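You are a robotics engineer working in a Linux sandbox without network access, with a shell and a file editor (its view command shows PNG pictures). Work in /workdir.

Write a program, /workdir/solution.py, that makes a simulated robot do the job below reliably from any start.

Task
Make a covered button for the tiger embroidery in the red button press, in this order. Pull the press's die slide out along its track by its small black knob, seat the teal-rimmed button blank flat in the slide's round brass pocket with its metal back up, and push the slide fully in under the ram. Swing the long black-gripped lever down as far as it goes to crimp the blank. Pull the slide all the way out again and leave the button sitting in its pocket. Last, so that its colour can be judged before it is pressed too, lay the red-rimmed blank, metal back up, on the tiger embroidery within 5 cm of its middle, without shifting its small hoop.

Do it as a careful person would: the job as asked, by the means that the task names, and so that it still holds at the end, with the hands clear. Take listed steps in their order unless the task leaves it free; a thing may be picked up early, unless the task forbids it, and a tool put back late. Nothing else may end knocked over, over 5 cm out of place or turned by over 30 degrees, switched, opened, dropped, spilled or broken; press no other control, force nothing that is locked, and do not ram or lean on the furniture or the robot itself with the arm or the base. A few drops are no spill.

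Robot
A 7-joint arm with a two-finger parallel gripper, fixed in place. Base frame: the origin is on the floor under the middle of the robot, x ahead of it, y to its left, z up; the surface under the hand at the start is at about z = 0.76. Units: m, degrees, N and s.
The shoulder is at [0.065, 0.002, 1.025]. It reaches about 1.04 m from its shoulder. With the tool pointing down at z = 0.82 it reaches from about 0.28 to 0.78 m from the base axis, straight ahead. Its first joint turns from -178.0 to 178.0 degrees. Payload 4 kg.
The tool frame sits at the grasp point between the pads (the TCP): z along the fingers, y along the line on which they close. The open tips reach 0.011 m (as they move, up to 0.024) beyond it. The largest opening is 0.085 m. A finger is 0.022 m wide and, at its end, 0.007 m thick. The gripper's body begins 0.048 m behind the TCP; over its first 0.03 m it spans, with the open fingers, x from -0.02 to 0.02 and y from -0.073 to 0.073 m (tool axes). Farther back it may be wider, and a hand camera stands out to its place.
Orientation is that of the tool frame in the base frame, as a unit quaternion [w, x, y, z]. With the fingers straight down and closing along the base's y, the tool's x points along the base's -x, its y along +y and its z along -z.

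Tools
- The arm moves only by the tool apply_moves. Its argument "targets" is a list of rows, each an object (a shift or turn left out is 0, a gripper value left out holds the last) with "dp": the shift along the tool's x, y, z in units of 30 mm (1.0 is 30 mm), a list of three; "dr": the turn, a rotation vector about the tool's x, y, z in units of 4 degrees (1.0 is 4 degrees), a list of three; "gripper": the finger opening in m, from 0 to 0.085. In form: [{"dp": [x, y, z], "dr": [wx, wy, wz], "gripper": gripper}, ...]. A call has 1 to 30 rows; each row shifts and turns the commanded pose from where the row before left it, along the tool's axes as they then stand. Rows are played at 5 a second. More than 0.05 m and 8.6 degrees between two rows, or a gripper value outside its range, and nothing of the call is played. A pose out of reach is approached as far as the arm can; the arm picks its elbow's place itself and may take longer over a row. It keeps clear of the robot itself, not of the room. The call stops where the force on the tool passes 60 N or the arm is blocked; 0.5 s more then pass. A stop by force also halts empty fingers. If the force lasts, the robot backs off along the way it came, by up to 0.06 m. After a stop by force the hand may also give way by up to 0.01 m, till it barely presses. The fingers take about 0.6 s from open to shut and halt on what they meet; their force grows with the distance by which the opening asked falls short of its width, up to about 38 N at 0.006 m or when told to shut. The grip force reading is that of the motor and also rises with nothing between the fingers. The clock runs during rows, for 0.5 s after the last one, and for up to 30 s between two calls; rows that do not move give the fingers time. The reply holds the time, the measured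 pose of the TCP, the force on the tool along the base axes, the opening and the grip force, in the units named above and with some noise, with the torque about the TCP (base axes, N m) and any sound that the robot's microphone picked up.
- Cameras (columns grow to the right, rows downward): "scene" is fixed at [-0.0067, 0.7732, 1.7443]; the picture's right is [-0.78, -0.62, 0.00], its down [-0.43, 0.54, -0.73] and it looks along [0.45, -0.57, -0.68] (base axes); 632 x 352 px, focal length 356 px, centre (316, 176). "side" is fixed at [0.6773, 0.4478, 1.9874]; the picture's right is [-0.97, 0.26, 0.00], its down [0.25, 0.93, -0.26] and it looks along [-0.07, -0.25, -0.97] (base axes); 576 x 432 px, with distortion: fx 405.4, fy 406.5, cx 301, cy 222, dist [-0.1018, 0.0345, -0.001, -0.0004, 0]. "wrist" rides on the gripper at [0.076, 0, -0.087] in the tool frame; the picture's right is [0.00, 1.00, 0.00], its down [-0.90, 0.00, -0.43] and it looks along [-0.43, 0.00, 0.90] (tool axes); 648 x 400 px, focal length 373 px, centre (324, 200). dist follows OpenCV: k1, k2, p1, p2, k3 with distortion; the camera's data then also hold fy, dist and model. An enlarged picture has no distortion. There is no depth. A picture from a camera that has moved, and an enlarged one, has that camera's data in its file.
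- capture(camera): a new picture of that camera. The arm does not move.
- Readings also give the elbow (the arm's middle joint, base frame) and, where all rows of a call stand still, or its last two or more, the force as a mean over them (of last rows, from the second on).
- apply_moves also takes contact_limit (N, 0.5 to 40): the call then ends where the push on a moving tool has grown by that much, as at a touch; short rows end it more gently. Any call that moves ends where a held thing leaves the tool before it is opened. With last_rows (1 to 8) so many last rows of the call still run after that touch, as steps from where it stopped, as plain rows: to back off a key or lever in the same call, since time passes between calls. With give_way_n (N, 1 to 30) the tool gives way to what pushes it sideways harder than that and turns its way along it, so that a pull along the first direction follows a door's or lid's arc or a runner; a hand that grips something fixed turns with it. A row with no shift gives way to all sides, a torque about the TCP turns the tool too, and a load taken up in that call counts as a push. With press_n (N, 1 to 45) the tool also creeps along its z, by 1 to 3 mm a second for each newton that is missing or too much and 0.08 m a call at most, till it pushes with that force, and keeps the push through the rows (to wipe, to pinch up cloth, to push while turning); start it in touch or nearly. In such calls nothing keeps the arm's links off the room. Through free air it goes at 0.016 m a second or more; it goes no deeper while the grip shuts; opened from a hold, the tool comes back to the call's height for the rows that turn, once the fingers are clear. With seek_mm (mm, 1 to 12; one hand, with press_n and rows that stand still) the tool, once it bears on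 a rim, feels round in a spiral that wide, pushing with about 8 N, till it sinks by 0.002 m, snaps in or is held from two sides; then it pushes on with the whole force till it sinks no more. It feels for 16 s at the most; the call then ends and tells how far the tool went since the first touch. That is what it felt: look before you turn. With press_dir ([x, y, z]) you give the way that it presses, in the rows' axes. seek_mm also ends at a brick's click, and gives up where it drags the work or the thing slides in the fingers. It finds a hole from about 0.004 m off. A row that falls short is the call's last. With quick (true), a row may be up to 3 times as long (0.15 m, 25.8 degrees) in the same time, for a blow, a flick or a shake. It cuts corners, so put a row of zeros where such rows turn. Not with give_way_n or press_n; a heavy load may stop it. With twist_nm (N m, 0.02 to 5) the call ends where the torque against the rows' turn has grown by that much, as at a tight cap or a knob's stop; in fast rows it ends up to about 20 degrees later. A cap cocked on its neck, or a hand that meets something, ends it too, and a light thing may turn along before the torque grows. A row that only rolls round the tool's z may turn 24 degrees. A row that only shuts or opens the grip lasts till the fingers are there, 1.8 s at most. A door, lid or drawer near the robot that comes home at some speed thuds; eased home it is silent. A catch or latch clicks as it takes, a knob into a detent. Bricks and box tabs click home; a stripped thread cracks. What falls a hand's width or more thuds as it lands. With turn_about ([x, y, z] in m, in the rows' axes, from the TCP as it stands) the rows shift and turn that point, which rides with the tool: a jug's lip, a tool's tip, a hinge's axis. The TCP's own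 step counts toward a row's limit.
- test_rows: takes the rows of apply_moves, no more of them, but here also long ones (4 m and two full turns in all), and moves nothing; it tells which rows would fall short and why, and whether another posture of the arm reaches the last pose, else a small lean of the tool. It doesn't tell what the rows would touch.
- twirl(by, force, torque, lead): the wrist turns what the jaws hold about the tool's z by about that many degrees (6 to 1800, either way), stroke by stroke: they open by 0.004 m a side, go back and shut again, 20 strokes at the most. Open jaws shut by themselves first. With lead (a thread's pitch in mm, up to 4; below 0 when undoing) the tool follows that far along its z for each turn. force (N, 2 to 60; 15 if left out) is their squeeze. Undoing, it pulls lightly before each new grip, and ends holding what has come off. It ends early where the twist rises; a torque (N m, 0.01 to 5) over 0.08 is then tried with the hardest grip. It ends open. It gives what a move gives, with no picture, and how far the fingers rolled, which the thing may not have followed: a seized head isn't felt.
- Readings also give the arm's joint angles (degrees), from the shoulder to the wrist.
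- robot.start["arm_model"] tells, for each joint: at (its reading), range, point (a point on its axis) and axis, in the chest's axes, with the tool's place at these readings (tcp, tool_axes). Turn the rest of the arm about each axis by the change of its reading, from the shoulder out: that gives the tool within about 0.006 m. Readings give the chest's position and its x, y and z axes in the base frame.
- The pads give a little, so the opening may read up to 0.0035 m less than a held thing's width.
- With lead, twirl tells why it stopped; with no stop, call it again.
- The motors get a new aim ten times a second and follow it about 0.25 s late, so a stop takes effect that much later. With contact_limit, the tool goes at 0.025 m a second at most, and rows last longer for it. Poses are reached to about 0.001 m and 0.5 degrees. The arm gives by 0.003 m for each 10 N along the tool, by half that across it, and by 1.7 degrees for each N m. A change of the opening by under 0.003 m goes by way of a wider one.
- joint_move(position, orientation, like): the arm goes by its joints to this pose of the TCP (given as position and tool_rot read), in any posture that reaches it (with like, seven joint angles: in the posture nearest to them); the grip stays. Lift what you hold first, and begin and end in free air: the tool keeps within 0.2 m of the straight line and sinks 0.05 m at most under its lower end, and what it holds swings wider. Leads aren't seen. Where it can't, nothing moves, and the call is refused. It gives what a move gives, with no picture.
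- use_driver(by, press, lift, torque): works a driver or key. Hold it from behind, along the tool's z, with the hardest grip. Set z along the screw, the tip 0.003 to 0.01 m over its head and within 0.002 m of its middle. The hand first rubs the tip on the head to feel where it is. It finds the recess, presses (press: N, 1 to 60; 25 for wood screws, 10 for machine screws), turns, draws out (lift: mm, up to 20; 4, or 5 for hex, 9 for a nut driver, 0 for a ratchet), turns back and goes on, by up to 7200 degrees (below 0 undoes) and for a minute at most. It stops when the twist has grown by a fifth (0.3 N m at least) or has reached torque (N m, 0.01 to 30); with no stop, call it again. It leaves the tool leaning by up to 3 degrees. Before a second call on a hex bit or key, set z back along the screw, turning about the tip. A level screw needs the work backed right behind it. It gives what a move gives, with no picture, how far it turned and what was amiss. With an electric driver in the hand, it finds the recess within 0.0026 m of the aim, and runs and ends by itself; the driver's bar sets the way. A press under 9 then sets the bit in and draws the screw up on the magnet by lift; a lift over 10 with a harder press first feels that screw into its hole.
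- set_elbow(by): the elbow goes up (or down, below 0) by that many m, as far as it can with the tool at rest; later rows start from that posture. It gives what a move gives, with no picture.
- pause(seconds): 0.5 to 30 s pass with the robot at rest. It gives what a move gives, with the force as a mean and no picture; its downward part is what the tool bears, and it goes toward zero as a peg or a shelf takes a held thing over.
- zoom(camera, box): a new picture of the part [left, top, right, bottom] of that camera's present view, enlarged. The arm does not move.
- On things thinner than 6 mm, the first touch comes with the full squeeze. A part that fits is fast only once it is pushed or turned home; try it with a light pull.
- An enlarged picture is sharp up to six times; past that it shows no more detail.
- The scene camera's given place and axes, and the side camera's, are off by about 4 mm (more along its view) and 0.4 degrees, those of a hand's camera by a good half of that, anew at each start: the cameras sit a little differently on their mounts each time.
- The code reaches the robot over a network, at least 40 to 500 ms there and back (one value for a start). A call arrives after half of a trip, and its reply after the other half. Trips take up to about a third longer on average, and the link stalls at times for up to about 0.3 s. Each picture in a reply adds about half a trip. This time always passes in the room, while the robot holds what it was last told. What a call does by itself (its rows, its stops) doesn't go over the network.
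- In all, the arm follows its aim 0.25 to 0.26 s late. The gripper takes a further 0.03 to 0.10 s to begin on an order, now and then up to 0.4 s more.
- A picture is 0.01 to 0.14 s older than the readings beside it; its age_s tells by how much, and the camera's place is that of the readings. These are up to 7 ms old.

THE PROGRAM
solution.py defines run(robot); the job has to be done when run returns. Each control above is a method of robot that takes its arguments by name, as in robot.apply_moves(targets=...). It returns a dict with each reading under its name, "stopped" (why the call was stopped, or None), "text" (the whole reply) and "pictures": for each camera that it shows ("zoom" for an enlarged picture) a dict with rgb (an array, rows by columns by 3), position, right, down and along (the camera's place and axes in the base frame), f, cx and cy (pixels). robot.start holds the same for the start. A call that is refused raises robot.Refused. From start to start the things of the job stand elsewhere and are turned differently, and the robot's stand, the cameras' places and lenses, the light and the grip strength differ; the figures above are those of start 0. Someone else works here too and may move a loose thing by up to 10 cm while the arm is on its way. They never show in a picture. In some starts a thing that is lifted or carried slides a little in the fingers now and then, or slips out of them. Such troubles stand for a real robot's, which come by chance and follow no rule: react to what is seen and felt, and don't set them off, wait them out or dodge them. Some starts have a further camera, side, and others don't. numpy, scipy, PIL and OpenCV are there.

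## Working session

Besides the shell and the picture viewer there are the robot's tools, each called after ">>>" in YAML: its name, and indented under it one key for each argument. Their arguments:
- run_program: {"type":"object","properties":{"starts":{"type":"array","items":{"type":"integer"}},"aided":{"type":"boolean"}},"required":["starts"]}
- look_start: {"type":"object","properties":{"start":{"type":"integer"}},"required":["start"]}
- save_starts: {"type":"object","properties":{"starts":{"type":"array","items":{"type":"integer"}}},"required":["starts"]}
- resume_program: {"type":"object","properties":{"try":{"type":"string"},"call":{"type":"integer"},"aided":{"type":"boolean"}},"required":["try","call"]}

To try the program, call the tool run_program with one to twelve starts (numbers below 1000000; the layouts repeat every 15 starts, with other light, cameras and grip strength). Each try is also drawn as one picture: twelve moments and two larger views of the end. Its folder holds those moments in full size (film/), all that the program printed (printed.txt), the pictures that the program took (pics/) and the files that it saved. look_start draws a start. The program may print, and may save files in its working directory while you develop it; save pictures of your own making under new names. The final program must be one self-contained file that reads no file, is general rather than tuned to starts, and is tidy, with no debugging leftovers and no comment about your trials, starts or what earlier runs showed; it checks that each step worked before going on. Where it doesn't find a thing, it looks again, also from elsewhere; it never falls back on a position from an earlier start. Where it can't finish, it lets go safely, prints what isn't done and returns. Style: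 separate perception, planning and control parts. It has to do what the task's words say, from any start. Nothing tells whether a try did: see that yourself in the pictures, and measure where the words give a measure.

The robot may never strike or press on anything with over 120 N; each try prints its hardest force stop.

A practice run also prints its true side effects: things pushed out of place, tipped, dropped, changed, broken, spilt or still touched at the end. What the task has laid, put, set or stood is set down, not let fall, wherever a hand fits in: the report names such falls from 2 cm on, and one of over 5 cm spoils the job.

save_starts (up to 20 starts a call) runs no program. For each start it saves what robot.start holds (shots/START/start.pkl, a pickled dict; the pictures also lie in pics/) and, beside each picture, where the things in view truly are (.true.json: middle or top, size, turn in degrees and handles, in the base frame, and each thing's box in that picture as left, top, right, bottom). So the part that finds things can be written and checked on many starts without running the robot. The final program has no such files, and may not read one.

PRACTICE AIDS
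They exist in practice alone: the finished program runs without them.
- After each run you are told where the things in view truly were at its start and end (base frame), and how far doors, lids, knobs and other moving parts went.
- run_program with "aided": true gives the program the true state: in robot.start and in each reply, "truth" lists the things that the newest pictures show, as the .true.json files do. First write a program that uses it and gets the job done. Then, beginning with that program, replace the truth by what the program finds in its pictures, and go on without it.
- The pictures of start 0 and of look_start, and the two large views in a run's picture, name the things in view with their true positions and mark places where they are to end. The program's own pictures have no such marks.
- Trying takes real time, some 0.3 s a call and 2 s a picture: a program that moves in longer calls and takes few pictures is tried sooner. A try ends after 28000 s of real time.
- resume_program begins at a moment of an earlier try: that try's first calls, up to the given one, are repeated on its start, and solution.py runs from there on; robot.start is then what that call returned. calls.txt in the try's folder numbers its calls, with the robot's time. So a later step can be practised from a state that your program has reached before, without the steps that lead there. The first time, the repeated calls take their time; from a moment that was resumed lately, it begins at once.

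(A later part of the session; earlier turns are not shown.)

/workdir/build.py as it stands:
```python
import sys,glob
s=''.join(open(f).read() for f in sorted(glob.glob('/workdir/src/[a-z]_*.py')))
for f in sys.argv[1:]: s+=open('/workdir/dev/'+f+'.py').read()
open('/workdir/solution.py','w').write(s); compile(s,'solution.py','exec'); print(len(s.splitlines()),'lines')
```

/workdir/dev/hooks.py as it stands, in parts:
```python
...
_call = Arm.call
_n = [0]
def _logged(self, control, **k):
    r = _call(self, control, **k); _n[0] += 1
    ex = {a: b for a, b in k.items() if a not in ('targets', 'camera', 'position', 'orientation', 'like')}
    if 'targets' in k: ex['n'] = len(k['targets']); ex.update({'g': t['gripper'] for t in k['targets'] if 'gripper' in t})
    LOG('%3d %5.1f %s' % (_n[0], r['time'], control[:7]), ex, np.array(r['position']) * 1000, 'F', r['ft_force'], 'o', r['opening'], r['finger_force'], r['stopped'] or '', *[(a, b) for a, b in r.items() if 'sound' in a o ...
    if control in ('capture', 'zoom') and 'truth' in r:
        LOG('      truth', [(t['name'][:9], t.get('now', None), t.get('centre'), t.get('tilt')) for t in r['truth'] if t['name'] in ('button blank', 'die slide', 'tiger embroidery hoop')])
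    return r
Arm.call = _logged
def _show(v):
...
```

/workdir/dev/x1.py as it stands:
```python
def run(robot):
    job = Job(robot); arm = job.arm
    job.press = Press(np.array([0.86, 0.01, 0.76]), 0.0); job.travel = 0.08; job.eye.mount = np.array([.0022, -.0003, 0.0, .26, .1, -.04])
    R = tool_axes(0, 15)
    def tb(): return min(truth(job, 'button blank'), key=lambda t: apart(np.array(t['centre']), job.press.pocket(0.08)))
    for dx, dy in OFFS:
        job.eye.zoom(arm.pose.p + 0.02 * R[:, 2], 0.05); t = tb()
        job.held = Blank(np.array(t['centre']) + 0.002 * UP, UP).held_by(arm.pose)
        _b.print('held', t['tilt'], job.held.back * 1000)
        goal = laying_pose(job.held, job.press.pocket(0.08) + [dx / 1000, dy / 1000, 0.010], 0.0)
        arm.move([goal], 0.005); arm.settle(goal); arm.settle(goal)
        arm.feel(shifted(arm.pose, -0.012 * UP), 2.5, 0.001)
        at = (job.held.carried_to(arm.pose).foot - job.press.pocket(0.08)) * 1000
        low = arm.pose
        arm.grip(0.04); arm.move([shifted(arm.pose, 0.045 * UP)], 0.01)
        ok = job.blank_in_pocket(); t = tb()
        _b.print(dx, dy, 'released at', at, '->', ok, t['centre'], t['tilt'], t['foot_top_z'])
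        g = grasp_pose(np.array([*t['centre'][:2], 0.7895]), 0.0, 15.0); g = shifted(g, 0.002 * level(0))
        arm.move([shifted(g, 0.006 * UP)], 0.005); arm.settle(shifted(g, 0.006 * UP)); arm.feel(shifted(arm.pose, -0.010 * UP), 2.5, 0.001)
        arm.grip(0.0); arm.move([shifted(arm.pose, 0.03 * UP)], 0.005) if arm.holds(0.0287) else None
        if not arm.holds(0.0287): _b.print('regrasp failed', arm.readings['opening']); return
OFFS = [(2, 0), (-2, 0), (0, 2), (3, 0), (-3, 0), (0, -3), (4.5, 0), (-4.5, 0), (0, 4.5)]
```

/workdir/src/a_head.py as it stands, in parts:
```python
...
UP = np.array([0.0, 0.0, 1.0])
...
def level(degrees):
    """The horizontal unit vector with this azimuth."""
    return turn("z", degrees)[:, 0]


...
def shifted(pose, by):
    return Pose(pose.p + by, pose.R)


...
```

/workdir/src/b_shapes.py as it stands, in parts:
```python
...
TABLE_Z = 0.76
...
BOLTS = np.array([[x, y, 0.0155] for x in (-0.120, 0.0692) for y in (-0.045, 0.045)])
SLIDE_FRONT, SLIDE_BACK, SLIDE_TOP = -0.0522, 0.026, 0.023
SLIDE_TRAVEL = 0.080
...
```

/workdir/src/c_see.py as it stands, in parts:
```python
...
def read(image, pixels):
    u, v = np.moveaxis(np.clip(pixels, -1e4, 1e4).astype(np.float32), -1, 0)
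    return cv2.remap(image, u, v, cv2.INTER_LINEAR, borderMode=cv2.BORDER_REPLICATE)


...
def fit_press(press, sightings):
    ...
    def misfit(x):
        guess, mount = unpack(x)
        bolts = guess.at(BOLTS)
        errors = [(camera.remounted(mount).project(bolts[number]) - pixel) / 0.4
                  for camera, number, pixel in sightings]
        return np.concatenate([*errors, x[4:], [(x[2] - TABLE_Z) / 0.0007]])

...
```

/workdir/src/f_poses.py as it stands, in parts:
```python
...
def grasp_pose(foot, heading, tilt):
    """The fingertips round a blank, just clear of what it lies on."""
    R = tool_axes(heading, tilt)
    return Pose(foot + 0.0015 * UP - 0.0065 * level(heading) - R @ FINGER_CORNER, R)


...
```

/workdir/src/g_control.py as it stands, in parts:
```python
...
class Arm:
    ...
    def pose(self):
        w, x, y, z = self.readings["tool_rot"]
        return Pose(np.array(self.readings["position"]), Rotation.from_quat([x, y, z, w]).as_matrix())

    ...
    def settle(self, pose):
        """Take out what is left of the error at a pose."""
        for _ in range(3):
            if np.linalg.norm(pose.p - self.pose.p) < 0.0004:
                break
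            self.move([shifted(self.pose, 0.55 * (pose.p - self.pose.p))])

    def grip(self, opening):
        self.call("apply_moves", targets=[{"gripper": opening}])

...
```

```bash
cd /workdir && cut -c1-200 runs/012_start0/log.txt; ls runs/012_start0/film
```

```text
  1 107.0 zoom {'box': [206, 191, 438, 335]} [776.   12.2 853.2] F [0.5, -0.6, 0.0] o 0.0287 38.2 
      truth [('die slide', 0.08, [0.769, 0.01, 0.78], None), ('button bl', None, [0.777, 0.012, 0.834], 2), ('button bl', None, [0.365, 0.408, 0.767], 0), ('tiger emb', None, [0.613, 0.565, 0.767], 0)
  2 109.6 apply_m {'n': 7} [782.2   9.  819.7] F [0.7, 0.7, 0.4] o 0.0287 38.0 
  3 110.5 apply_m {'n': 1} [782.    9.9 821.5] F [1.2, -0.3, -1.3] o 0.0287 38.0 
  4 111.5 apply_m {'n': 1} [781.9  10.  821.3] F [-0.2, 0.5, -0.7] o 0.0287 38.1 
  5 112.4 apply_m {'n': 1} [781.5  10.9 822.5] F [-0.2, 0.7, -0.6] o 0.0287 37.7 
  6 113.3 apply_m {'n': 1} [782.    9.8 821.1] F [-0.3, 0.1, 1.2] o 0.0287 38.0 
  7 114.2 apply_m {'n': 1} [780.3   9.9 821.7] F [0.8, -0.6, -0.2] o 0.0287 38.1 
  8 115.1 apply_m {'n': 1} [781.4  10.5 821.5] F [0.2, 0.3, -0.9] o 0.0287 37.9 
  9 117.6 apply_m {'contact_limit': 2.5, 'n': 12} [780.9  10.7 815.2] F [0.8, 0.3, 0.4] o 0.0287 38.0 stopped in row 9: the force on the tool changed by as much as was asked; the commanded pose now li
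 10 118.7 apply_m {'n': 1, 'g': 0.04} [780.8  10.7 815.1] F [-0.5, -0.2, 0.0] o 0.04 0.1 
 11 120.4 apply_m {'n': 5} [780.4  11.8 860.3] F [0.5, 1.3, -1.1] o 0.04 0.1 
 12 120.4 zoom {'box': [216, 108, 421, 234]} [780.4  11.8 860.3] F [0.5, 1.3, -1.1] o 0.04 0.1 
      truth [('die slide', 0.0799, [0.769, 0.01, 0.78], None), ('button bl', None, [0.78, 0.009, 0.793], 0), ('button bl', None, [0.365, 0.408, 0.767], 0), ('tiger emb', None, [0.613, 0.565, 0.767], 0
       find_blank teal Blank[778.4   9.3 797. ] tilt 1.5
       at_level Blank[780.6   9.2 794. ] tilt 1.5
 13 123.1 apply_m {'n': 8} [779.5   9.2 822. ] F [-1.7, -0.2, -0.4] o 0.04 0.1 
 14 124.0 apply_m {'n': 1} [779.6   9.2 822.4] F [-0.1, -0.9, -0.4] o 0.04 0.0 
 15 124.9 apply_m {'n': 1} [780.1   8.4 822.3] F [-0.3, 1.1, 0.1] o 0.04 0.0 
 16 125.8 apply_m {'n': 1} [780.8   8.2 821.3] F [-0.4, 0.3, -0.8] o 0.04 0.0 
 17 128.6 apply_m {'contact_limit': 2.5, 'n': 10} [780.1   7.8 812.6] F [-0.4, -0.2, 0.4] o 0.04 0.2 
 18 129.9 apply_m {'n': 1, 'g': 0.0} [781.1  12.9 820.9] F [-0.4, 5.1, 10.0] o 0.0168 37.0 
00_0s.png
01_22s.png
02_28s.png
03_43s.png
04_55s.png
05_62s.png
06_76s.png
07_83s.png
08_94s.png
09_110s.png
10_118s.png
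11_130s.png
```

```bash
cd /workdir && python3 - <<'E'
s=open('dev/x1.py').read()
s=s.replace("        g = grasp_pose(","        arm.grip(0.034); g = grasp_pose(").replace("g = shifted(g, 0.002 * level(0))","g = shifted(g, 0.003 * level(0))")
s=s.replace("OFFS = [(2, 0), (-2, 0), (0, 2), (3, 0), (-3, 0), (0, -3), (4.5, 0), (-4.5, 0), (0, 4.5)]","OFFS = [(-3, 0), (3, 0), (0, -3), (4.5, 0), (-4.5, 0), (0, 4.5)]")
open('dev/x1.py','w').write(s)
E
python3 build.py hooks resume x1
```

```text
1183 lines
```

>>> resume_program:
  try: "011_start0"
  call: 54
  aided: true

```text
start 0: the program ran to its end; ended at 257 s after 115 calls; force stops 0; side effects: button blank teal is still touched; press lever was not taken as far as it goes; picture: runs/013_start0/film.png
truly, at the start (base frame, m): die slide middle [0.849, 0.01, 0.78], slid to 0.0 (shut 0.0, open 0.08); button blank middle [0.306, 0.126, 0.767], turned 133.0 degrees; press die top [0.86, 0.01, 0.784], turned -90.0 degrees; press lever middle [0.887, -0.024, 0.984], turned to -0.0 degrees (shut 0.0, open 90.0); button blank middle [0.365, 0.408, 0.767], turned 71.0 degrees; tiger embroidery hoop middle [0.613, 0.565, 0.767], turned 10.0 degrees; winder crank middle [0.534, -0.03, 0.823], turned to 0.0 degrees (shut 0.0, open 360.0); winder chuck middle [0.565, 0.07, 0.806], turned to 0.0 degrees (shut 0.0, open 360.0)
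truly, at the end (base frame, m): die slide middle [0.774, 0.01, 0.78], slid to 0.0752 (shut 0.0, open 0.08); button blank middle [0.78, 0.014, 0.824], turned -26.0 degrees; press die top [0.785, 0.01, 0.784], turned -90.0 degrees; press lever middle [0.887, -0.024, 0.984], turned to -0.0 degrees (shut 0.0, open 90.0); button blank middle [0.365, 0.408, 0.767], turned 71.0 degrees; tiger embroidery hoop middle [0.613, 0.565, 0.767], turned 10.0 degrees; press ram middle [0.86, 0.01, 0.874], slid to 0.0 (shut -0.001, open 0.031); button blank middle [0.745, 0.16, 0.767], turned -10.0 degrees; empty spool middle [0.665, 0.15, 0.78], turned -90.0 degrees; empty spool middle [0.68, 0.195, 0.78], turned -90.0 degrees; winder chuck middle [0.565, 0.07, 0.806], turned to 0.0 degrees (shut 0.0, open 360.0); winder crank middle [0.534, -0.03, 0.823], turned to 0.0 degrees (shut 0.0, open 360.0); floss bobbin middle [0.902, 0.245, 0.767], turned -87.0 degrees; floss cone middle [0.565, 0.18, 0.824], turned -90.0 degrees; floss bobbin middle [0.755, 0.295, 0.763], turned -105.0 degrees; floss cone middle [1.07, 0.08, 0.808], turned -90.0 degrees
truly, parts that move: die slide slides from 0 (shut) to 80 (open) mm: 0 at the start, 0 to 80 on the way, 75.2 at the end; press lever turns from 0 (shut) to 90 (open) degrees: -0 at the start, -0 to -0 on the way, -0 at the end; winder crank turns from 0 (shut) to 360 (open) degrees: 0 at the start, 0 to 0 on the way, 0 at the end; winder chuck turns from 0 (shut) to 360 (open) degrees: 0 at the start, 0 to 0 on the way, 0 at the end; press ram slides from -1 (shut) to 31 (open) mm: 0 at the start, 0 to 0 on the way, 0 at the end
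held 2 [ 3.3  0.  16.9]
-3 0 released at [-3.4  0.7  4. ] -> True [0.779, 0.01, 0.793] 0 [0.785, 0.8]
held 1 [ 4.7 -0.5 20.4]
3 0 released at [ 4.1  5.6 16.5] -> False [0.783, 0.009, 0.793] 0 [0.785, 0.8]
held 0 [ 5.3 -0.2 19.9]
0 -3 released at [ 0.5 -2.3  2.9] -> False [0.783, 0.01, 0.793] 0 [0.785, 0.8]
held 0 [ 6.6 -0.9 19.9]
4.5 0 released at [ 4.9 -0.6  0.5] -> False [0.785, 0.01, 0.793] 0 [0.785, 0.8]
held 0 [ 7.5 -0.2 19.2]
-4.5 0 released at [-3.4 -1.3  4.8] -> False [0.778, 0.009, 0.795] 13 [0.783, 0.807]
held 17 [ 4.4  0.1 17.7]
0 4.5 released at [0.6 4.3 4.7] -> False [0.78, 0.013, 0.795] 13 [0.785, 0.805]
```

```bash
cd /workdir && cut -c1-170 runs/013_start0/log.txt | sed -n 12,62p
```

```text
 11 120.5 apply_m {'n': 5} [775.3  11.4 860.8] F [-0.2, -0.3, 0.2] o 0.0397 0.1 
 12 120.5 zoom {'box': [218, 117, 419, 241]} [775.3  11.4 860.8] F [-0.2, -0.3, 0.2] o 0.0397 0.1 
      truth [('die slide', 0.0797, [0.769, 0.01, 0.78], None), ('button bl', None, [0.779, 0.01, 0.793], 0), ('button bl', None, [0.365, 0.408, 0.767], 0), ('tiger emb', 
       find_blank teal Blank[778.1  10.6 796.8] tilt 2.1
       at_level Blank[780.3  10.5 794. ] tilt 2.1
 13 122.0 apply_m {'n': 1, 'g': 0.034} [775.2  11.3 860.3] F [0.2, 0.6, -0.5] o 0.0339 0.0 
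 14 124.4 apply_m {'n': 8} [780.4   7.5 821.9] F [0.2, 0.5, -0.5] o 0.0339 0.1 
 15 125.3 apply_m {'n': 1} [780.8   8.9 822.6] F [-0.5, -0.2, -0.6] o 0.0339 0.1 
 16 126.2 apply_m {'n': 1} [780.8   9.  822.7] F [-0.2, -1.1, 0.3] o 0.0339 0.0 
 17 127.1 apply_m {'n': 1} [779.6  10.4 822.2] F [0.3, 0.5, 0.6] o 0.0339 0.0 
 18 130.1 apply_m {'contact_limit': 2.5, 'n': 10} [778.3  11.4 814.4] F [-0.1, -0.1, 0.3] o 0.0339 0.3 stopped in row 10: the force on the tool changed by as much as was 
 19 131.2 apply_m {'n': 1, 'g': 0.0} [778.5  11.3 815.2] F [0.3, -0.6, 1.2] o 0.0289 38.1 
 20 133.1 apply_m {'n': 6} [779.3  11.5 843.9] F [-0.2, -0.4, 0.1] o 0.0289 37.6 
 21 133.1 zoom {'box': [205, 191, 438, 334]} [779.3  11.5 843.9] F [-0.2, -0.4, 0.1] o 0.0289 37.6 
      truth [('die slide', 0.0798, [0.769, 0.01, 0.78], None), ('button bl', None, [0.78, 0.011, 0.821], 1), ('button bl', None, [0.365, 0.408, 0.767], 0), ('tiger emb', 
 22 135.1 apply_m {'n': 4} [780.8   9.8 824.2] F [0.0, -0.7, -0.3] o 0.0289 37.5 
 23 136.1 apply_m {'n': 1} [783.   10.5 826. ] F [0.4, 0.0, -1.1] o 0.0289 37.7 
 24 137.0 apply_m {'n': 1} [781.5  10.  825.2] F [-0.1, -0.4, -0.4] o 0.0289 37.7 
 25 137.9 apply_m {'n': 1} [782.2  11.  825.2] F [0.2, -0.2, -0.7] o 0.0289 37.5 
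 26 138.8 apply_m {'n': 1} [782.1  11.4 825.5] F [-0.4, 0.6, 1.6] o 0.0166 38.5 
 27 139.7 apply_m {'n': 1} [781.9  11.3 825.4] F [0.5, 3.3, 2.2] o 0.0166 38.1 
 28 140.7 apply_m {'n': 1} [781.9  11.3 825.3] F [-1.6, 1.9, 4.8] o 0.0166 37.7 
 29 142.2 apply_m {'contact_limit': 2.5, 'n': 12} [783.1  15.5 831.4] F [-0.7, 7.9, 7.6] o 0.0001 9.3 stopped in row 4: the force on the tool changed by as much as was as
 30 143.5 apply_m {'n': 1, 'g': 0.04} [782.5   9.5 824.6] F [-0.1, -0.5, -1.1] o 0.0399 0.0 
 31 145.4 apply_m {'n': 5} [783.1   9.8 869.2] F [0.0, 0.5, -0.8] o 0.0399 0.1 
 32 145.4 zoom {'box': [222, 92, 421, 215]} [783.1   9.8 869.2] F [0.0, 0.5, -0.8] o 0.0399 0.1 
      truth [('die slide', 0.0764, [0.773, 0.01, 0.78], None), ('button bl', None, [0.783, 0.009, 0.793], 0), ('button bl', None, [0.365, 0.408, 0.767], 0), ('tiger emb',
       find_blank teal Blank[782.5   9.  796.6] tilt 2.8
       at_level Blank[784.3   8.9 794. ] tilt 2.8
 33 146.9 apply_m {'n': 1, 'g': 0.034} [783.1   9.5 868.8] F [-0.6, 0.4, -0.3] o 0.034 0.1 
 34 149.6 apply_m {'n': 10} [784.    9.  822.6] F [1.2, 0.3, -0.6] o 0.034 0.0 
 35 152.3 apply_m {'contact_limit': 2.5, 'n': 10} [783.3   7.5 814.6] F [0.1, -0.2, 2.3] o 0.034 0.1 
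 36 153.4 apply_m {'n': 1, 'g': 0.0} [783.4   8.2 815.2] F [0.3, 0.9, 3.1] o 0.0289 38.3 
 37 155.4 apply_m {'n': 6} [782.9   8.2 842.6] F [1.1, -0.3, 0.2] o 0.0289 37.3 
 38 155.4 zoom {'box': [205, 190, 438, 334]} [782.9   8.2 842.6] F [1.1, -0.3, 0.2] o 0.0289 37.3 
      truth [('die slide', 0.0766, [0.773, 0.01, 0.78], None), ('button bl', None, [0.783, 0.008, 0.82], 0), ('button bl', None, [0.365, 0.408, 0.767], 0), ('tiger emb', 
 39 157.4 apply_m {'n': 4} [779.4   6.5 825. ] F [0.2, -0.3, -1.1] o 0.0289 38.0 
 40 158.3 apply_m {'n': 1} [779.8   7.7 824.1] F [-0.4, 0.0, -0.6] o 0.0289 37.7 
 41 159.2 apply_m {'n': 1} [779.8   7.7 824.1] F [-1.0, 0.4, -0.3] o 0.0289 37.8 
 42 160.1 apply_m {'n': 1} [780.3   7.2 824.9] F [0.0, 0.9, 0.0] o 0.0289 37.6 
 43 161.1 apply_m {'n': 1} [780.2   7.2 824.6] F [-0.8, -0.6, -0.1] o 0.0289 37.3 
 44 163.8 apply_m {'contact_limit': 2.5, 'n': 12} [780.4   7.9 817.5] F [-0.5, 0.5, 2.0] o 0.0289 37.8 stopped in row 10: the force on the tool changed by as much as was 
 45 165.0 apply_m {'n': 1, 'g': 0.04} [780.4   7.9 817.3] F [0.5, 0.0, -0.1] o 0.0404 0.0 
 46 166.7 apply_m {'n': 5} [780.7   8.  863.3] F [-0.4, 0.6, 0.6] o 0.0404 0.1 
 47 166.7 zoom {'box': [225, 102, 428, 227]} [780.7   8.  863.3] F [-0.4, 0.6, 0.6] o 0.0404 0.1 
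      truth [('die slide', 0.0768, [0.772, 0.01, 0.78], None), ('button bl', None, [0.783, 0.01, 0.793], 0), ('button bl', None, [0.365, 0.408, 0.767], 0), ('tiger emb', 
       find_blank teal Blank[781.3  10.  796.7] tilt 3.0
       at_level Blank[783.3   9.9 794. ] tilt 3.0
 48 168.2 apply_m {'n': 1, 'g': 0.034} [780.8   7.8 862.8] F [0.6, -0.4, 1.3] o 0.0343 0.1 
 49 170.7 apply_m {'n': 9} [783.7   8.1 823. ] F [0.2, -0.8, 0.6] o 0.0343 0.1 
 50 171.6 apply_m {'n': 1} [783.9   9.7 823.5] F [0.7, 0.1, -0.5] o 0.0343 0.1 
```

```bash
cd /workdir && python3 - <<'E'
s=open('src/f_poses.py').read()
s=s.replace("foot + 0.0015 * UP - 0.0065 * level(heading)","foot + 0.0008 * UP - 0.0065 * level(heading)")
open('src/f_poses.py','w').write(s)
s=open('src/c_see.py').read()
s=s.replace("(x[2] - TABLE_Z) / 0.0007","(x[2] - TABLE_Z) / 0.0003")
open('src/c_see.py','w').write(s)
s=open('src/b_shapes.py').read()
s=s.replace("-0.0522, 0.026, 0.023","-0.0522, 0.027, 0.023")
open('src/b_shapes.py','w').write(s)
s=open('src/g_control.py').read()
s=s.replace("self.pose.p) < 0.0004","self.pose.p) < 0.0007")
open('src/g_control.py','w').write(s)
s=open('dev/hooks.py').read()
s=s.replace("'die slide', 'tiger embroidery hoop')])","'die slide', 'tiger embroidery hoop')])\n        TRUTH.append((_n[0], r['truth']))\n        import pickle; pickle.dump(TRUTH, open('truth.pkl', 'wb'))")
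s=s.replace("_n = [0]","_n = [0]; TRUTH = []")
s=s.replace("r['stopped'] or ''","(r['stopped'] or '')[:130].replace('the force on the tool changed by as much as was asked; the commanded pose now lies on the row', 'TOUCH')")
open('dev/hooks.py','w').write(s)
E
python3 build.py hooks
```

```text
1156 lines
```

>>> run_program:
  starts: [31,32,33,34,35,36]
  aided: true

```text
start 31: the program ran to its end; ended at 277 s after 167 calls; force stops 0; side effects: none; picture: runs/014_start31/film.png
truly, at the start (base frame, m): die slide middle [0.799, -0.19, 0.78], slid to 0.0 (shut 0.0, open 0.08); button blank middle [0.354, -0.164, 0.767], turned -90.0 degrees; press die top [0.81, -0.19, 0.784], turned -90.0 degrees; press lever middle [0.837, -0.224, 0.984], turned to -0.0 degrees (shut 0.0, open 90.0); button blank middle [0.394, 0.126, 0.767], turned -161.0 degrees; tiger embroidery hoop middle [0.614, 0.551, 0.767], turned -90.0 degrees; floss cone middle [0.515, -0.02, 0.824], turned -90.0 degrees; winder chuck middle [0.515, -0.13, 0.806], turned to 0.0 degrees (shut 0.0, open 360.0); winder crank middle [0.484, -0.23, 0.823], turned to 0.0 degrees (shut 0.0, open 360.0)
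truly, at the end (base frame, m): die slide middle [0.799, -0.19, 0.78], slid to 0.0 (shut 0.0, open 0.08); button blank middle [0.809, -0.19, 0.793], turned 152.0 degrees; press die top [0.81, -0.19, 0.784], turned -90.0 degrees; press lever middle [0.837, -0.224, 0.984], turned to -0.0 degrees (shut 0.0, open 90.0); button blank middle [0.394, 0.126, 0.767], turned -161.0 degrees; tiger embroidery hoop middle [0.614, 0.551, 0.767], turned -90.0 degrees; winder crank middle [0.484, -0.23, 0.823], turned to 0.0 degrees (shut 0.0, open 360.0); winder chuck middle [0.515, -0.13, 0.806], turned to 0.0 degrees (shut 0.0, open 360.0); empty spool middle [0.615, -0.05, 0.78], turned -90.0 degrees; floss cone middle [0.515, -0.02, 0.824], turned -90.0 degrees; press ram middle [0.81, -0.19, 0.874], slid to 0.0 (shut -0.001, open 0.031); empty spool middle [0.63, -0.005, 0.78], turned -90.0 degrees; button blank middle [0.695, -0.04, 0.767], turned -10.0 degrees; floss bobbin middle [0.705, 0.095, 0.763], turned -105.0 degrees; practice hoop middle [0.54, 0.152, 0.765], turned -70.0 degrees; floss bobbin middle [0.853, 0.045, 0.767], turned -87.0 degrees
truly, parts that move: die slide slides from 0 (shut) to 80 (open) mm: 0 at the start, 0 to 80 on the way, 0 at the end; press lever turns from 0 (shut) to 90 (open) degrees: -0 at the start, -0 to 84.3 on the way, -0 at the end; winder chuck turns from 0 (shut) to 360 (open) degrees: 0 at the start, 0 to 0 on the way, 0 at the end; winder crank turns from 0 (shut) to 360 (open) degrees: 0 at the start, 0 to 0 on the way, 0 at the end; press ram slides from -1 (shut) to 31 (open) mm: 0 at the start, 0 to 28.1 on the way, 0 at the end; bobbin box lid turns from 0 (shut) to 100 (open) degrees: -0 at the start, -0 to -0 on the way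, -0 at the end
Setback (crimp the blank): the arm was stopped (stopped in row 1: the held thing left the tool; the commanded pose is now the measured one).
Setback (crimp the blank): the arm was stopped (stopped in row 1: the held thing left the tool; the commanded pose is now the measured one).
Setback (crimp the blank): the arm was stopped (stopped in row 1: the held thing left the tool; the commanded pose is now the measured one).
Setback (crimp the blank): the arm was stopped (stopped in row 1: the held thing left the tool; the commanded pose is now the measured one).
Not done: crimp the blank.
Not done: pull the slide out again.
Not done: lay the red blank on the embroidery.

start 32: the program ran to its end; ended at 283 s after 170 calls; force stops 0; side effects: none; picture: runs/014_start32/film.png
truly, at the start (base frame, m): die slide middle [0.849, 0.01, 0.78], slid to 0.0 (shut 0.0, open 0.08); button blank middle [0.338, 0.043, 0.767], turned -32.0 degrees; press die top [0.86, 0.01, 0.784], turned -90.0 degrees; press lever middle [0.887, -0.024, 0.984], turned to -0.0 degrees (shut 0.0, open 90.0); button blank middle [0.342, 0.348, 0.767], turned 7.0 degrees; tiger embroidery hoop middle [0.563, 0.591, 0.767], turned 91.0 degrees
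truly, at the end (base frame, m): die slide middle [0.849, 0.01, 0.78], slid to 0.0 (shut 0.0, open 0.08); button blank middle [0.86, 0.01, 0.793], turned -171.0 degrees; press die top [0.86, 0.01, 0.784], turned -90.0 degrees; press lever middle [0.887, -0.024, 0.984], turned to -0.0 degrees (shut 0.0, open 90.0); button blank middle [0.342, 0.348, 0.767], turned 7.0 degrees; tiger embroidery hoop middle [0.563, 0.591, 0.767], turned 91.0 degrees; winder crank middle [0.534, -0.03, 0.823], turned to -0.1 degrees (shut 0.0, open 360.0); winder chuck middle [0.565, 0.07, 0.806], turned to -0.3 degrees (shut 0.0, open 360.0); empty spool middle [0.665, 0.15, 0.78], turned -90.0 degrees; floss cone middle [0.565, 0.18, 0.824], turned -90.0 degrees; press ram middle [0.86, 0.01, 0.874], slid to 0.0 (shut -0.001, open 0.031); empty spool middle [0.68, 0.195, 0.78], turned -90.0 degrees; button blank middle [0.745, 0.16, 0.767], turned -10.0 degrees; floss bobbin middle [0.755, 0.295, 0.763], turned -105.0 degrees; practice hoop middle [0.59, 0.352, 0.765], turned -70.0 degrees; floss bobbin middle [0.903, 0.245, 0.767], turned -87.0 degrees
truly, parts that move: die slide slides from 0 (shut) to 80 (open) mm: 0 at the start, 0 to 80 on the way, 0 at the end; press lever turns from 0 (shut) to 90 (open) degrees: -0 at the start, -0 to 84.3 on the way, -0 at the end; press ram slides from -1 (shut) to 31 (open) mm: 0 at the start, 0 to 28.1 on the way, 0 at the end; winder chuck turns from 0 (shut) to 360 (open) degrees: 0 at the start, -0.3 to 0.8 on the way, -0.3 at the end; winder crank turns from 0 (shut) to 360 (open) degrees: 0 at the start, -0.1 to 0.2 on the way, -0.1 at the end; bobbin box lid turns from 0 (shut) to 100 (open) degrees: -0 at the start, -0 to -0 on the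 way, -0 at the end
Setback (crimp the blank): the arm was stopped (stopped in row 1: the held thing left the tool; the commanded pose is now the measured one).
Setback (crimp the blank): the arm was stopped (stopped in row 1: the held thing left the tool; the commanded pose is now the measured one).
Setback (crimp the blank): the arm was stopped (stopped in row 1: the held thing left the tool; the commanded pose is now the measured one).
Setback (crimp the blank): the arm was stopped (stopped in row 1: the held thing left the tool; the commanded pose is now the measured one).
Not done: crimp the blank.
Not done: pull the slide out again.
Not done: lay the red blank on the embroidery.

start 33: the program ran to its end; ended at 297 s after 179 calls; force stops 0; side effects: none; picture: runs/014_start33/film.png
truly, at the start (base frame, m): die slide middle [0.466, -0.735, 0.78], slid to 0.0 (shut 0.0, open 0.08); button blank middle [0.14, -0.305, 0.767], turned 88.0 degrees; press die top [0.474, -0.742, 0.784], turned -135.0 degrees; press lever middle [0.469, -0.785, 0.984], turned to -0.0 degrees (shut 0.0, open 90.0); button blank middle [0.322, -0.309, 0.767], turned -68.0 degrees; tiger embroidery hoop middle [0.687, 0.019, 0.767], turned 12.0 degrees; winder crank middle [0.215, -0.54, 0.823], turned to 0.0 degrees (shut 0.0, open 360.0)
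truly, at the end (base frame, m): die slide middle [0.466, -0.735, 0.78], slid to 0.0002 (shut 0.0, open 0.08); button blank middle [0.473, -0.742, 0.793], turned -26.0 degrees; press die top [0.474, -0.742, 0.784], turned -135.0 degrees; press lever middle [0.469, -0.785, 0.984], turned to -0.0 degrees (shut 0.0, open 90.0); button blank middle [0.322, -0.309, 0.767], turned -68.0 degrees; tiger embroidery hoop middle [0.687, 0.019, 0.767], turned 12.0 degrees; winder crank middle [0.215, -0.54, 0.823], turned to 0.2 degrees (shut 0.0, open 360.0); winder chuck middle [0.308, -0.491, 0.806], turned to 0.9 degrees (shut 0.0, open 360.0); empty spool middle [0.435, -0.505, 0.78], turned -135.0 degrees; floss cone middle [0.385, -0.414, 0.824], turned -135.0 degrees; press ram middle [0.474, -0.742, 0.874], slid to 0.0 (shut -0.001, open 0.031); empty spool middle [0.477, -0.484, 0.78], turned -135.0 degrees; button blank middle [0.499, -0.555, 0.767], turned -55.0 degrees; floss bobbin middle [0.601, -0.467, 0.763], turned -150.0 degrees; practice hoop middle [0.524, -0.31, 0.765], turned -115.0 degrees; floss bobbin middle [0.67, -0.606, 0.767], turned -132.0 degrees
truly, parts that move: die slide slides from 0 (shut) to 80 (open) mm: 0 at the start, 0 to 80 on the way, 0.2 at the end; press lever turns from 0 (shut) to 90 (open) degrees: -0 at the start, -0 to 84.3 on the way, -0 at the end; winder crank turns from 0 (shut) to 360 (open) degrees: 0 at the start, 0 to 0.3 on the way, 0.2 at the end; press ram slides from -1 (shut) to 31 (open) mm: 0 at the start, 0 to 28.1 on the way, 0 at the end; winder chuck turns from 0 (shut) to 360 (open) degrees: 0 at the start, 0 to 1.1 on the way, 0.9 at the end; bobbin box lid turns from 0 (shut) to 100 (open) degrees: -0 at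 the start, -0 to -0 on the way, -0 at the end
Setback (crimp the blank): the arm was stopped (stopped in row 1: the held thing left the tool; the commanded pose is now the measured one).
Setback (crimp the blank): the arm was stopped (stopped in row 1: the held thing left the tool; the commanded pose is now the measured one).
Setback (crimp the blank): the arm was stopped (stopped in row 1: the held thing left the tool; the commanded pose is now the measured one).
Setback (crimp the blank): the arm was stopped (stopped in row 1: the held thing left the tool; the commanded pose is now the measured one).
Not done: crimp the blank.
Not done: pull the slide out again.
Not done: lay the red blank on the embroidery.

start 34: the program ran to its end; ended at 314 s after 162 calls; force stops 0; side effects: none; picture: runs/014_start34/film.png
truly, at the start (base frame, m): die slide middle [0.799, -0.14, 0.78], slid to 0.0 (shut 0.0, open 0.08); button blank middle [0.314, -0.012, 0.767], turned 82.0 degrees; press die top [0.81, -0.14, 0.784], turned -90.0 degrees; press lever middle [0.837, -0.174, 0.984], turned to -0.0 degrees (shut 0.0, open 90.0); button blank middle [0.368, 0.261, 0.767], turned -75.0 degrees; tiger embroidery hoop middle [0.538, 0.439, 0.767], turned 5.0 degrees; winder crank middle [0.484, -0.18, 0.823], turned to 0.0 degrees (shut 0.0, open 360.0); winder chuck middle [0.515, -0.08, 0.806], turned to 0.0 degrees (shut 0.0, open 360.0); floss cone middle [0.515, 0.03, 0.824], turned -90.0 degrees
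truly, at the end (base frame, m): die slide middle [0.799, -0.14, 0.78], slid to 0.0 (shut 0.0, open 0.08); button blank middle [0.809, -0.14, 0.793], turned -46.0 degrees; press die top [0.81, -0.14, 0.784], turned -90.0 degrees; press lever middle [0.837, -0.174, 0.984], turned to -0.0 degrees (shut 0.0, open 90.0); button blank middle [0.368, 0.261, 0.767], turned -75.0 degrees; tiger embroidery hoop middle [0.538, 0.439, 0.767], turned 5.0 degrees; winder crank middle [0.484, -0.18, 0.823], turned to 0.0 degrees (shut 0.0, open 360.0); winder chuck middle [0.515, -0.08, 0.806], turned to 0.0 degrees (shut 0.0, open 360.0); empty spool middle [0.615, 0.0, 0.78], turned -90.0 degrees; floss cone middle [0.515, 0.03, 0.824], turned -90.0 degrees; press ram middle [0.81, -0.14, 0.874], slid to 0.0 (shut -0.001, open 0.031); empty spool middle [0.63, 0.045, 0.78], turned -90.0 degrees; button blank middle [0.695, 0.01, 0.767], turned -10.0 degrees; floss bobbin middle [0.705, 0.145, 0.763], turned -105.0 degrees; practice hoop middle [0.54, 0.202, 0.765], turned -70.0 degrees; floss bobbin middle [0.853, 0.095, 0.767], turned -87.0 degrees
truly, parts that move: die slide slides from 0 (shut) to 80 (open) mm: 0 at the start, 0 to 80 on the way, 0 at the end; press lever turns from 0 (shut) to 90 (open) degrees: -0 at the start, -0 to 84.1 on the way, -0 at the end; winder crank turns from 0 (shut) to 360 (open) degrees: 0 at the start, 0 to 0 on the way, 0 at the end; winder chuck turns from 0 (shut) to 360 (open) degrees: 0 at the start, 0 to 0 on the way, 0 at the end; press ram slides from -1 (shut) to 31 (open) mm: 0 at the start, 0 to 28 on the way, 0 at the end; bobbin box lid turns from 0 (shut) to 100 (open) degrees: -0 at the start, -0 to -0 on the way, -0 at the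 end
Setback (crimp the blank): the arm was stopped (stopped in row 1: the held thing left the tool; the commanded pose is now the measured one).
Setback (crimp the blank): the arm was stopped (stopped in row 1: the held thing left the tool; the commanded pose is now the measured one).
Setback (crimp the blank): the arm was stopped (stopped in row 1: the held thing left the tool; the commanded pose is now the measured one).
Setback (crimp the blank): the arm was stopped (stopped in row 1: the held thing left the tool; the commanded pose is now the measured one).
Not done: crimp the blank.
Not done: pull the slide out again.
Not done: lay the red blank on the embroidery.

start 35: the program ran to its end; ended at 198 s after 98 calls; force stops 0; side effects: press lever was not taken as far as it goes; picture: runs/014_start35/film.png
truly, at the start (base frame, m): die slide middle [0.849, 0.01, 0.78], slid to 0.0 (shut 0.0, open 0.08); button blank middle [0.507, 0.059, 0.767], turned 66.0 degrees; press die top [0.86, 0.01, 0.784], turned -90.0 degrees; press lever middle [0.887, -0.024, 0.984], turned to -0.0 degrees (shut 0.0, open 90.0); button blank middle [0.357, 0.324, 0.767], turned -7.0 degrees; tiger embroidery hoop middle [0.528, 0.566, 0.767], turned -16.0 degrees; winder crank middle [0.534, -0.03, 0.823], turned to 0.0 degrees (shut 0.0, open 360.0); winder chuck middle [0.565, 0.07, 0.806], turned to 0.0 degrees (shut 0.0, open 360.0); floss cone middle [0.565, 0.18, 0.824], turned -90.0 degrees
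truly, at the end (base frame, m): die slide middle [0.769, 0.01, 0.78], slid to 0.08 (shut 0.0, open 0.08); button blank middle [0.507, 0.059, 0.767], turned 66.0 degrees; press die top [0.78, 0.01, 0.784], turned -90.0 degrees; press lever middle [0.887, -0.024, 0.984], turned to -0.0 degrees (shut 0.0, open 90.0); button blank middle [0.357, 0.324, 0.767], turned -7.0 degrees; tiger embroidery hoop middle [0.528, 0.566, 0.767], turned -16.0 degrees; winder crank middle [0.534, -0.03, 0.823], turned to 0.0 degrees (shut 0.0, open 360.0); winder chuck middle [0.565, 0.07, 0.806], turned to 0.0 degrees (shut 0.0, open 360.0); floss cone middle [0.565, 0.18, 0.824], turned -90.0 degrees; empty spool middle [0.665, 0.15, 0.78], turned -90.0 degrees; empty spool middle [0.68, 0.195, 0.78], turned -90.0 degrees; button blank middle [0.745, 0.16, 0.767], turned -10.0 degrees; practice hoop middle [0.59, 0.352, 0.765], turned -70.0 degrees; press ram middle [0.86, 0.01, 0.874], slid to 0.0 (shut -0.001, open 0.031); floss bobbin middle [0.755, 0.295, 0.763], turned -105.0 degrees; practice hoop screw middle [0.667, 0.373, 0.765], turned to 0.0 degrees (shut -360.0, open 0.0)
truly, parts that move: die slide slides from 0 (shut) to 80 (open) mm: 0 at the start, 0 to 80 on the way, 80 at the end; press lever turns from 0 (shut) to 90 (open) degrees: -0 at the start, -0 to -0 on the way, -0 at the end; winder crank turns from 0 (shut) to 360 (open) degrees: 0 at the start, 0 to 0 on the way, 0 at the end; winder chuck turns from 0 (shut) to 360 (open) degrees: 0 at the start, 0 to 0 on the way, 0 at the end; press ram slides from -1 (shut) to 31 (open) mm: 0 at the start, 0 to 0 on the way, 0 at the end; bobbin box lid turns from 0 (shut) to 100 (open) degrees: -0 at the start,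 -0 to -0 on the way, -0 at the end; practice hoop screw turns from -360 (shut) to 0 (open) degrees: 0 at the start, 0 to 0 on the way, 0 at the end
Setback (seat the teal blank in the pocket): the fingers met something beside the blank.
Setback (seat the teal blank in the pocket): the fingers met something beside the blank.
Setback (seat the teal blank in the pocket): the fingers met something beside the blank.
Setback (seat the teal blank in the pocket): the fingers met something beside the blank.
Not done: seat the teal blank in the pocket.
Not done: push the slide in.
Not done: crimp the blank.
Not done: pull the slide out again.
Not done: lay the red blank on the embroidery.

start 36: the program ran to its end; ended at 267 s after 139 calls; force stops 0; side effects: none; picture: runs/014_start36/film.png
truly, at the start (base frame, m): die slide middle [0.849, -0.09, 0.78], slid to 0.0 (shut 0.0, open 0.08); button blank middle [0.361, 0.039, 0.767], turned -89.0 degrees; press die top [0.86, -0.09, 0.784], turned -90.0 degrees; press lever middle [0.887, -0.124, 0.984], turned to -0.0 degrees (shut 0.0, open 90.0); button blank middle [0.372, 0.329, 0.767], turned -1.0 degrees; tiger embroidery hoop middle [0.57, 0.492, 0.767], turned 156.0 degrees; winder crank middle [0.534, -0.13, 0.823], turned to 0.0 degrees (shut 0.0, open 360.0); winder chuck middle [0.565, -0.03, 0.806], turned to 0.0 degrees (shut 0.0, open 360.0); floss cone middle [0.565, 0.08, 0.824], turned -90.0 degrees
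truly, at the end (base frame, m): die slide middle [0.769, -0.09, 0.78], slid to 0.08 (shut 0.0, open 0.08); button blank middle [0.779, -0.09, 0.793], turned 133.0 degrees; press die top [0.78, -0.09, 0.784], turned -90.0 degrees; press lever middle [0.887, -0.124, 0.984], turned to -0.0 degrees (shut 0.0, open 90.0); button blank middle [0.577, 0.493, 0.779], turned -154.0 degrees; tiger embroidery hoop middle [0.571, 0.485, 0.767], turned 157.0 degrees; parked thread middle [0.609, 0.49, 0.776]; parked thread middle [0.56, 0.442, 0.775]; parked thread middle [0.539, 0.464, 0.772]; parked thread middle [0.561, 0.442, 0.773]; parked thread middle [0.614, 0.494, 0.772]; parked thread middle [0.614, 0.471, 0.772]; parked thread middle [0.619, 0.489, 0.773]; parked thread middle [0.624, 0.486, 0.774]; parked thread middle [0.528, 0.467, 0.77]; parked thread middle [0.541, 0.537, 0.772]
truly, parts that move: die slide slides from 0 (shut) to 80 (open) mm: 0 at the start, 0 to 80 on the way, 80 at the end; press lever turns from 0 (shut) to 90 (open) degrees: -0 at the start, -0 to 84.5 on the way, -0 at the end; winder crank turns from 0 (shut) to 360 (open) degrees: 0 at the start, 0 to 0 on the way, 0 at the end; winder chuck turns from 0 (shut) to 360 (open) degrees: 0 at the start, 0 to 0 on the way, 0 at the end; press ram slides from -1 (shut) to 31 (open) mm: 0 at the start, 0 to 28.2 on the way, 0 at the end; hoop thumb screw turns from -360 (shut) to 360 (open) degrees: 0 at the start, 0 to 0 on the way, 0 at the end; practice hoop screw turns from -360 (shut) to 0 (open) degrees: 0 at the start, 0 to 0 on the way, 0 at the end; needle tin lid turns from 0 (shut) to 120 (open) degrees: -0 at the start, -0 to -0 on the way, -0 at the end
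```

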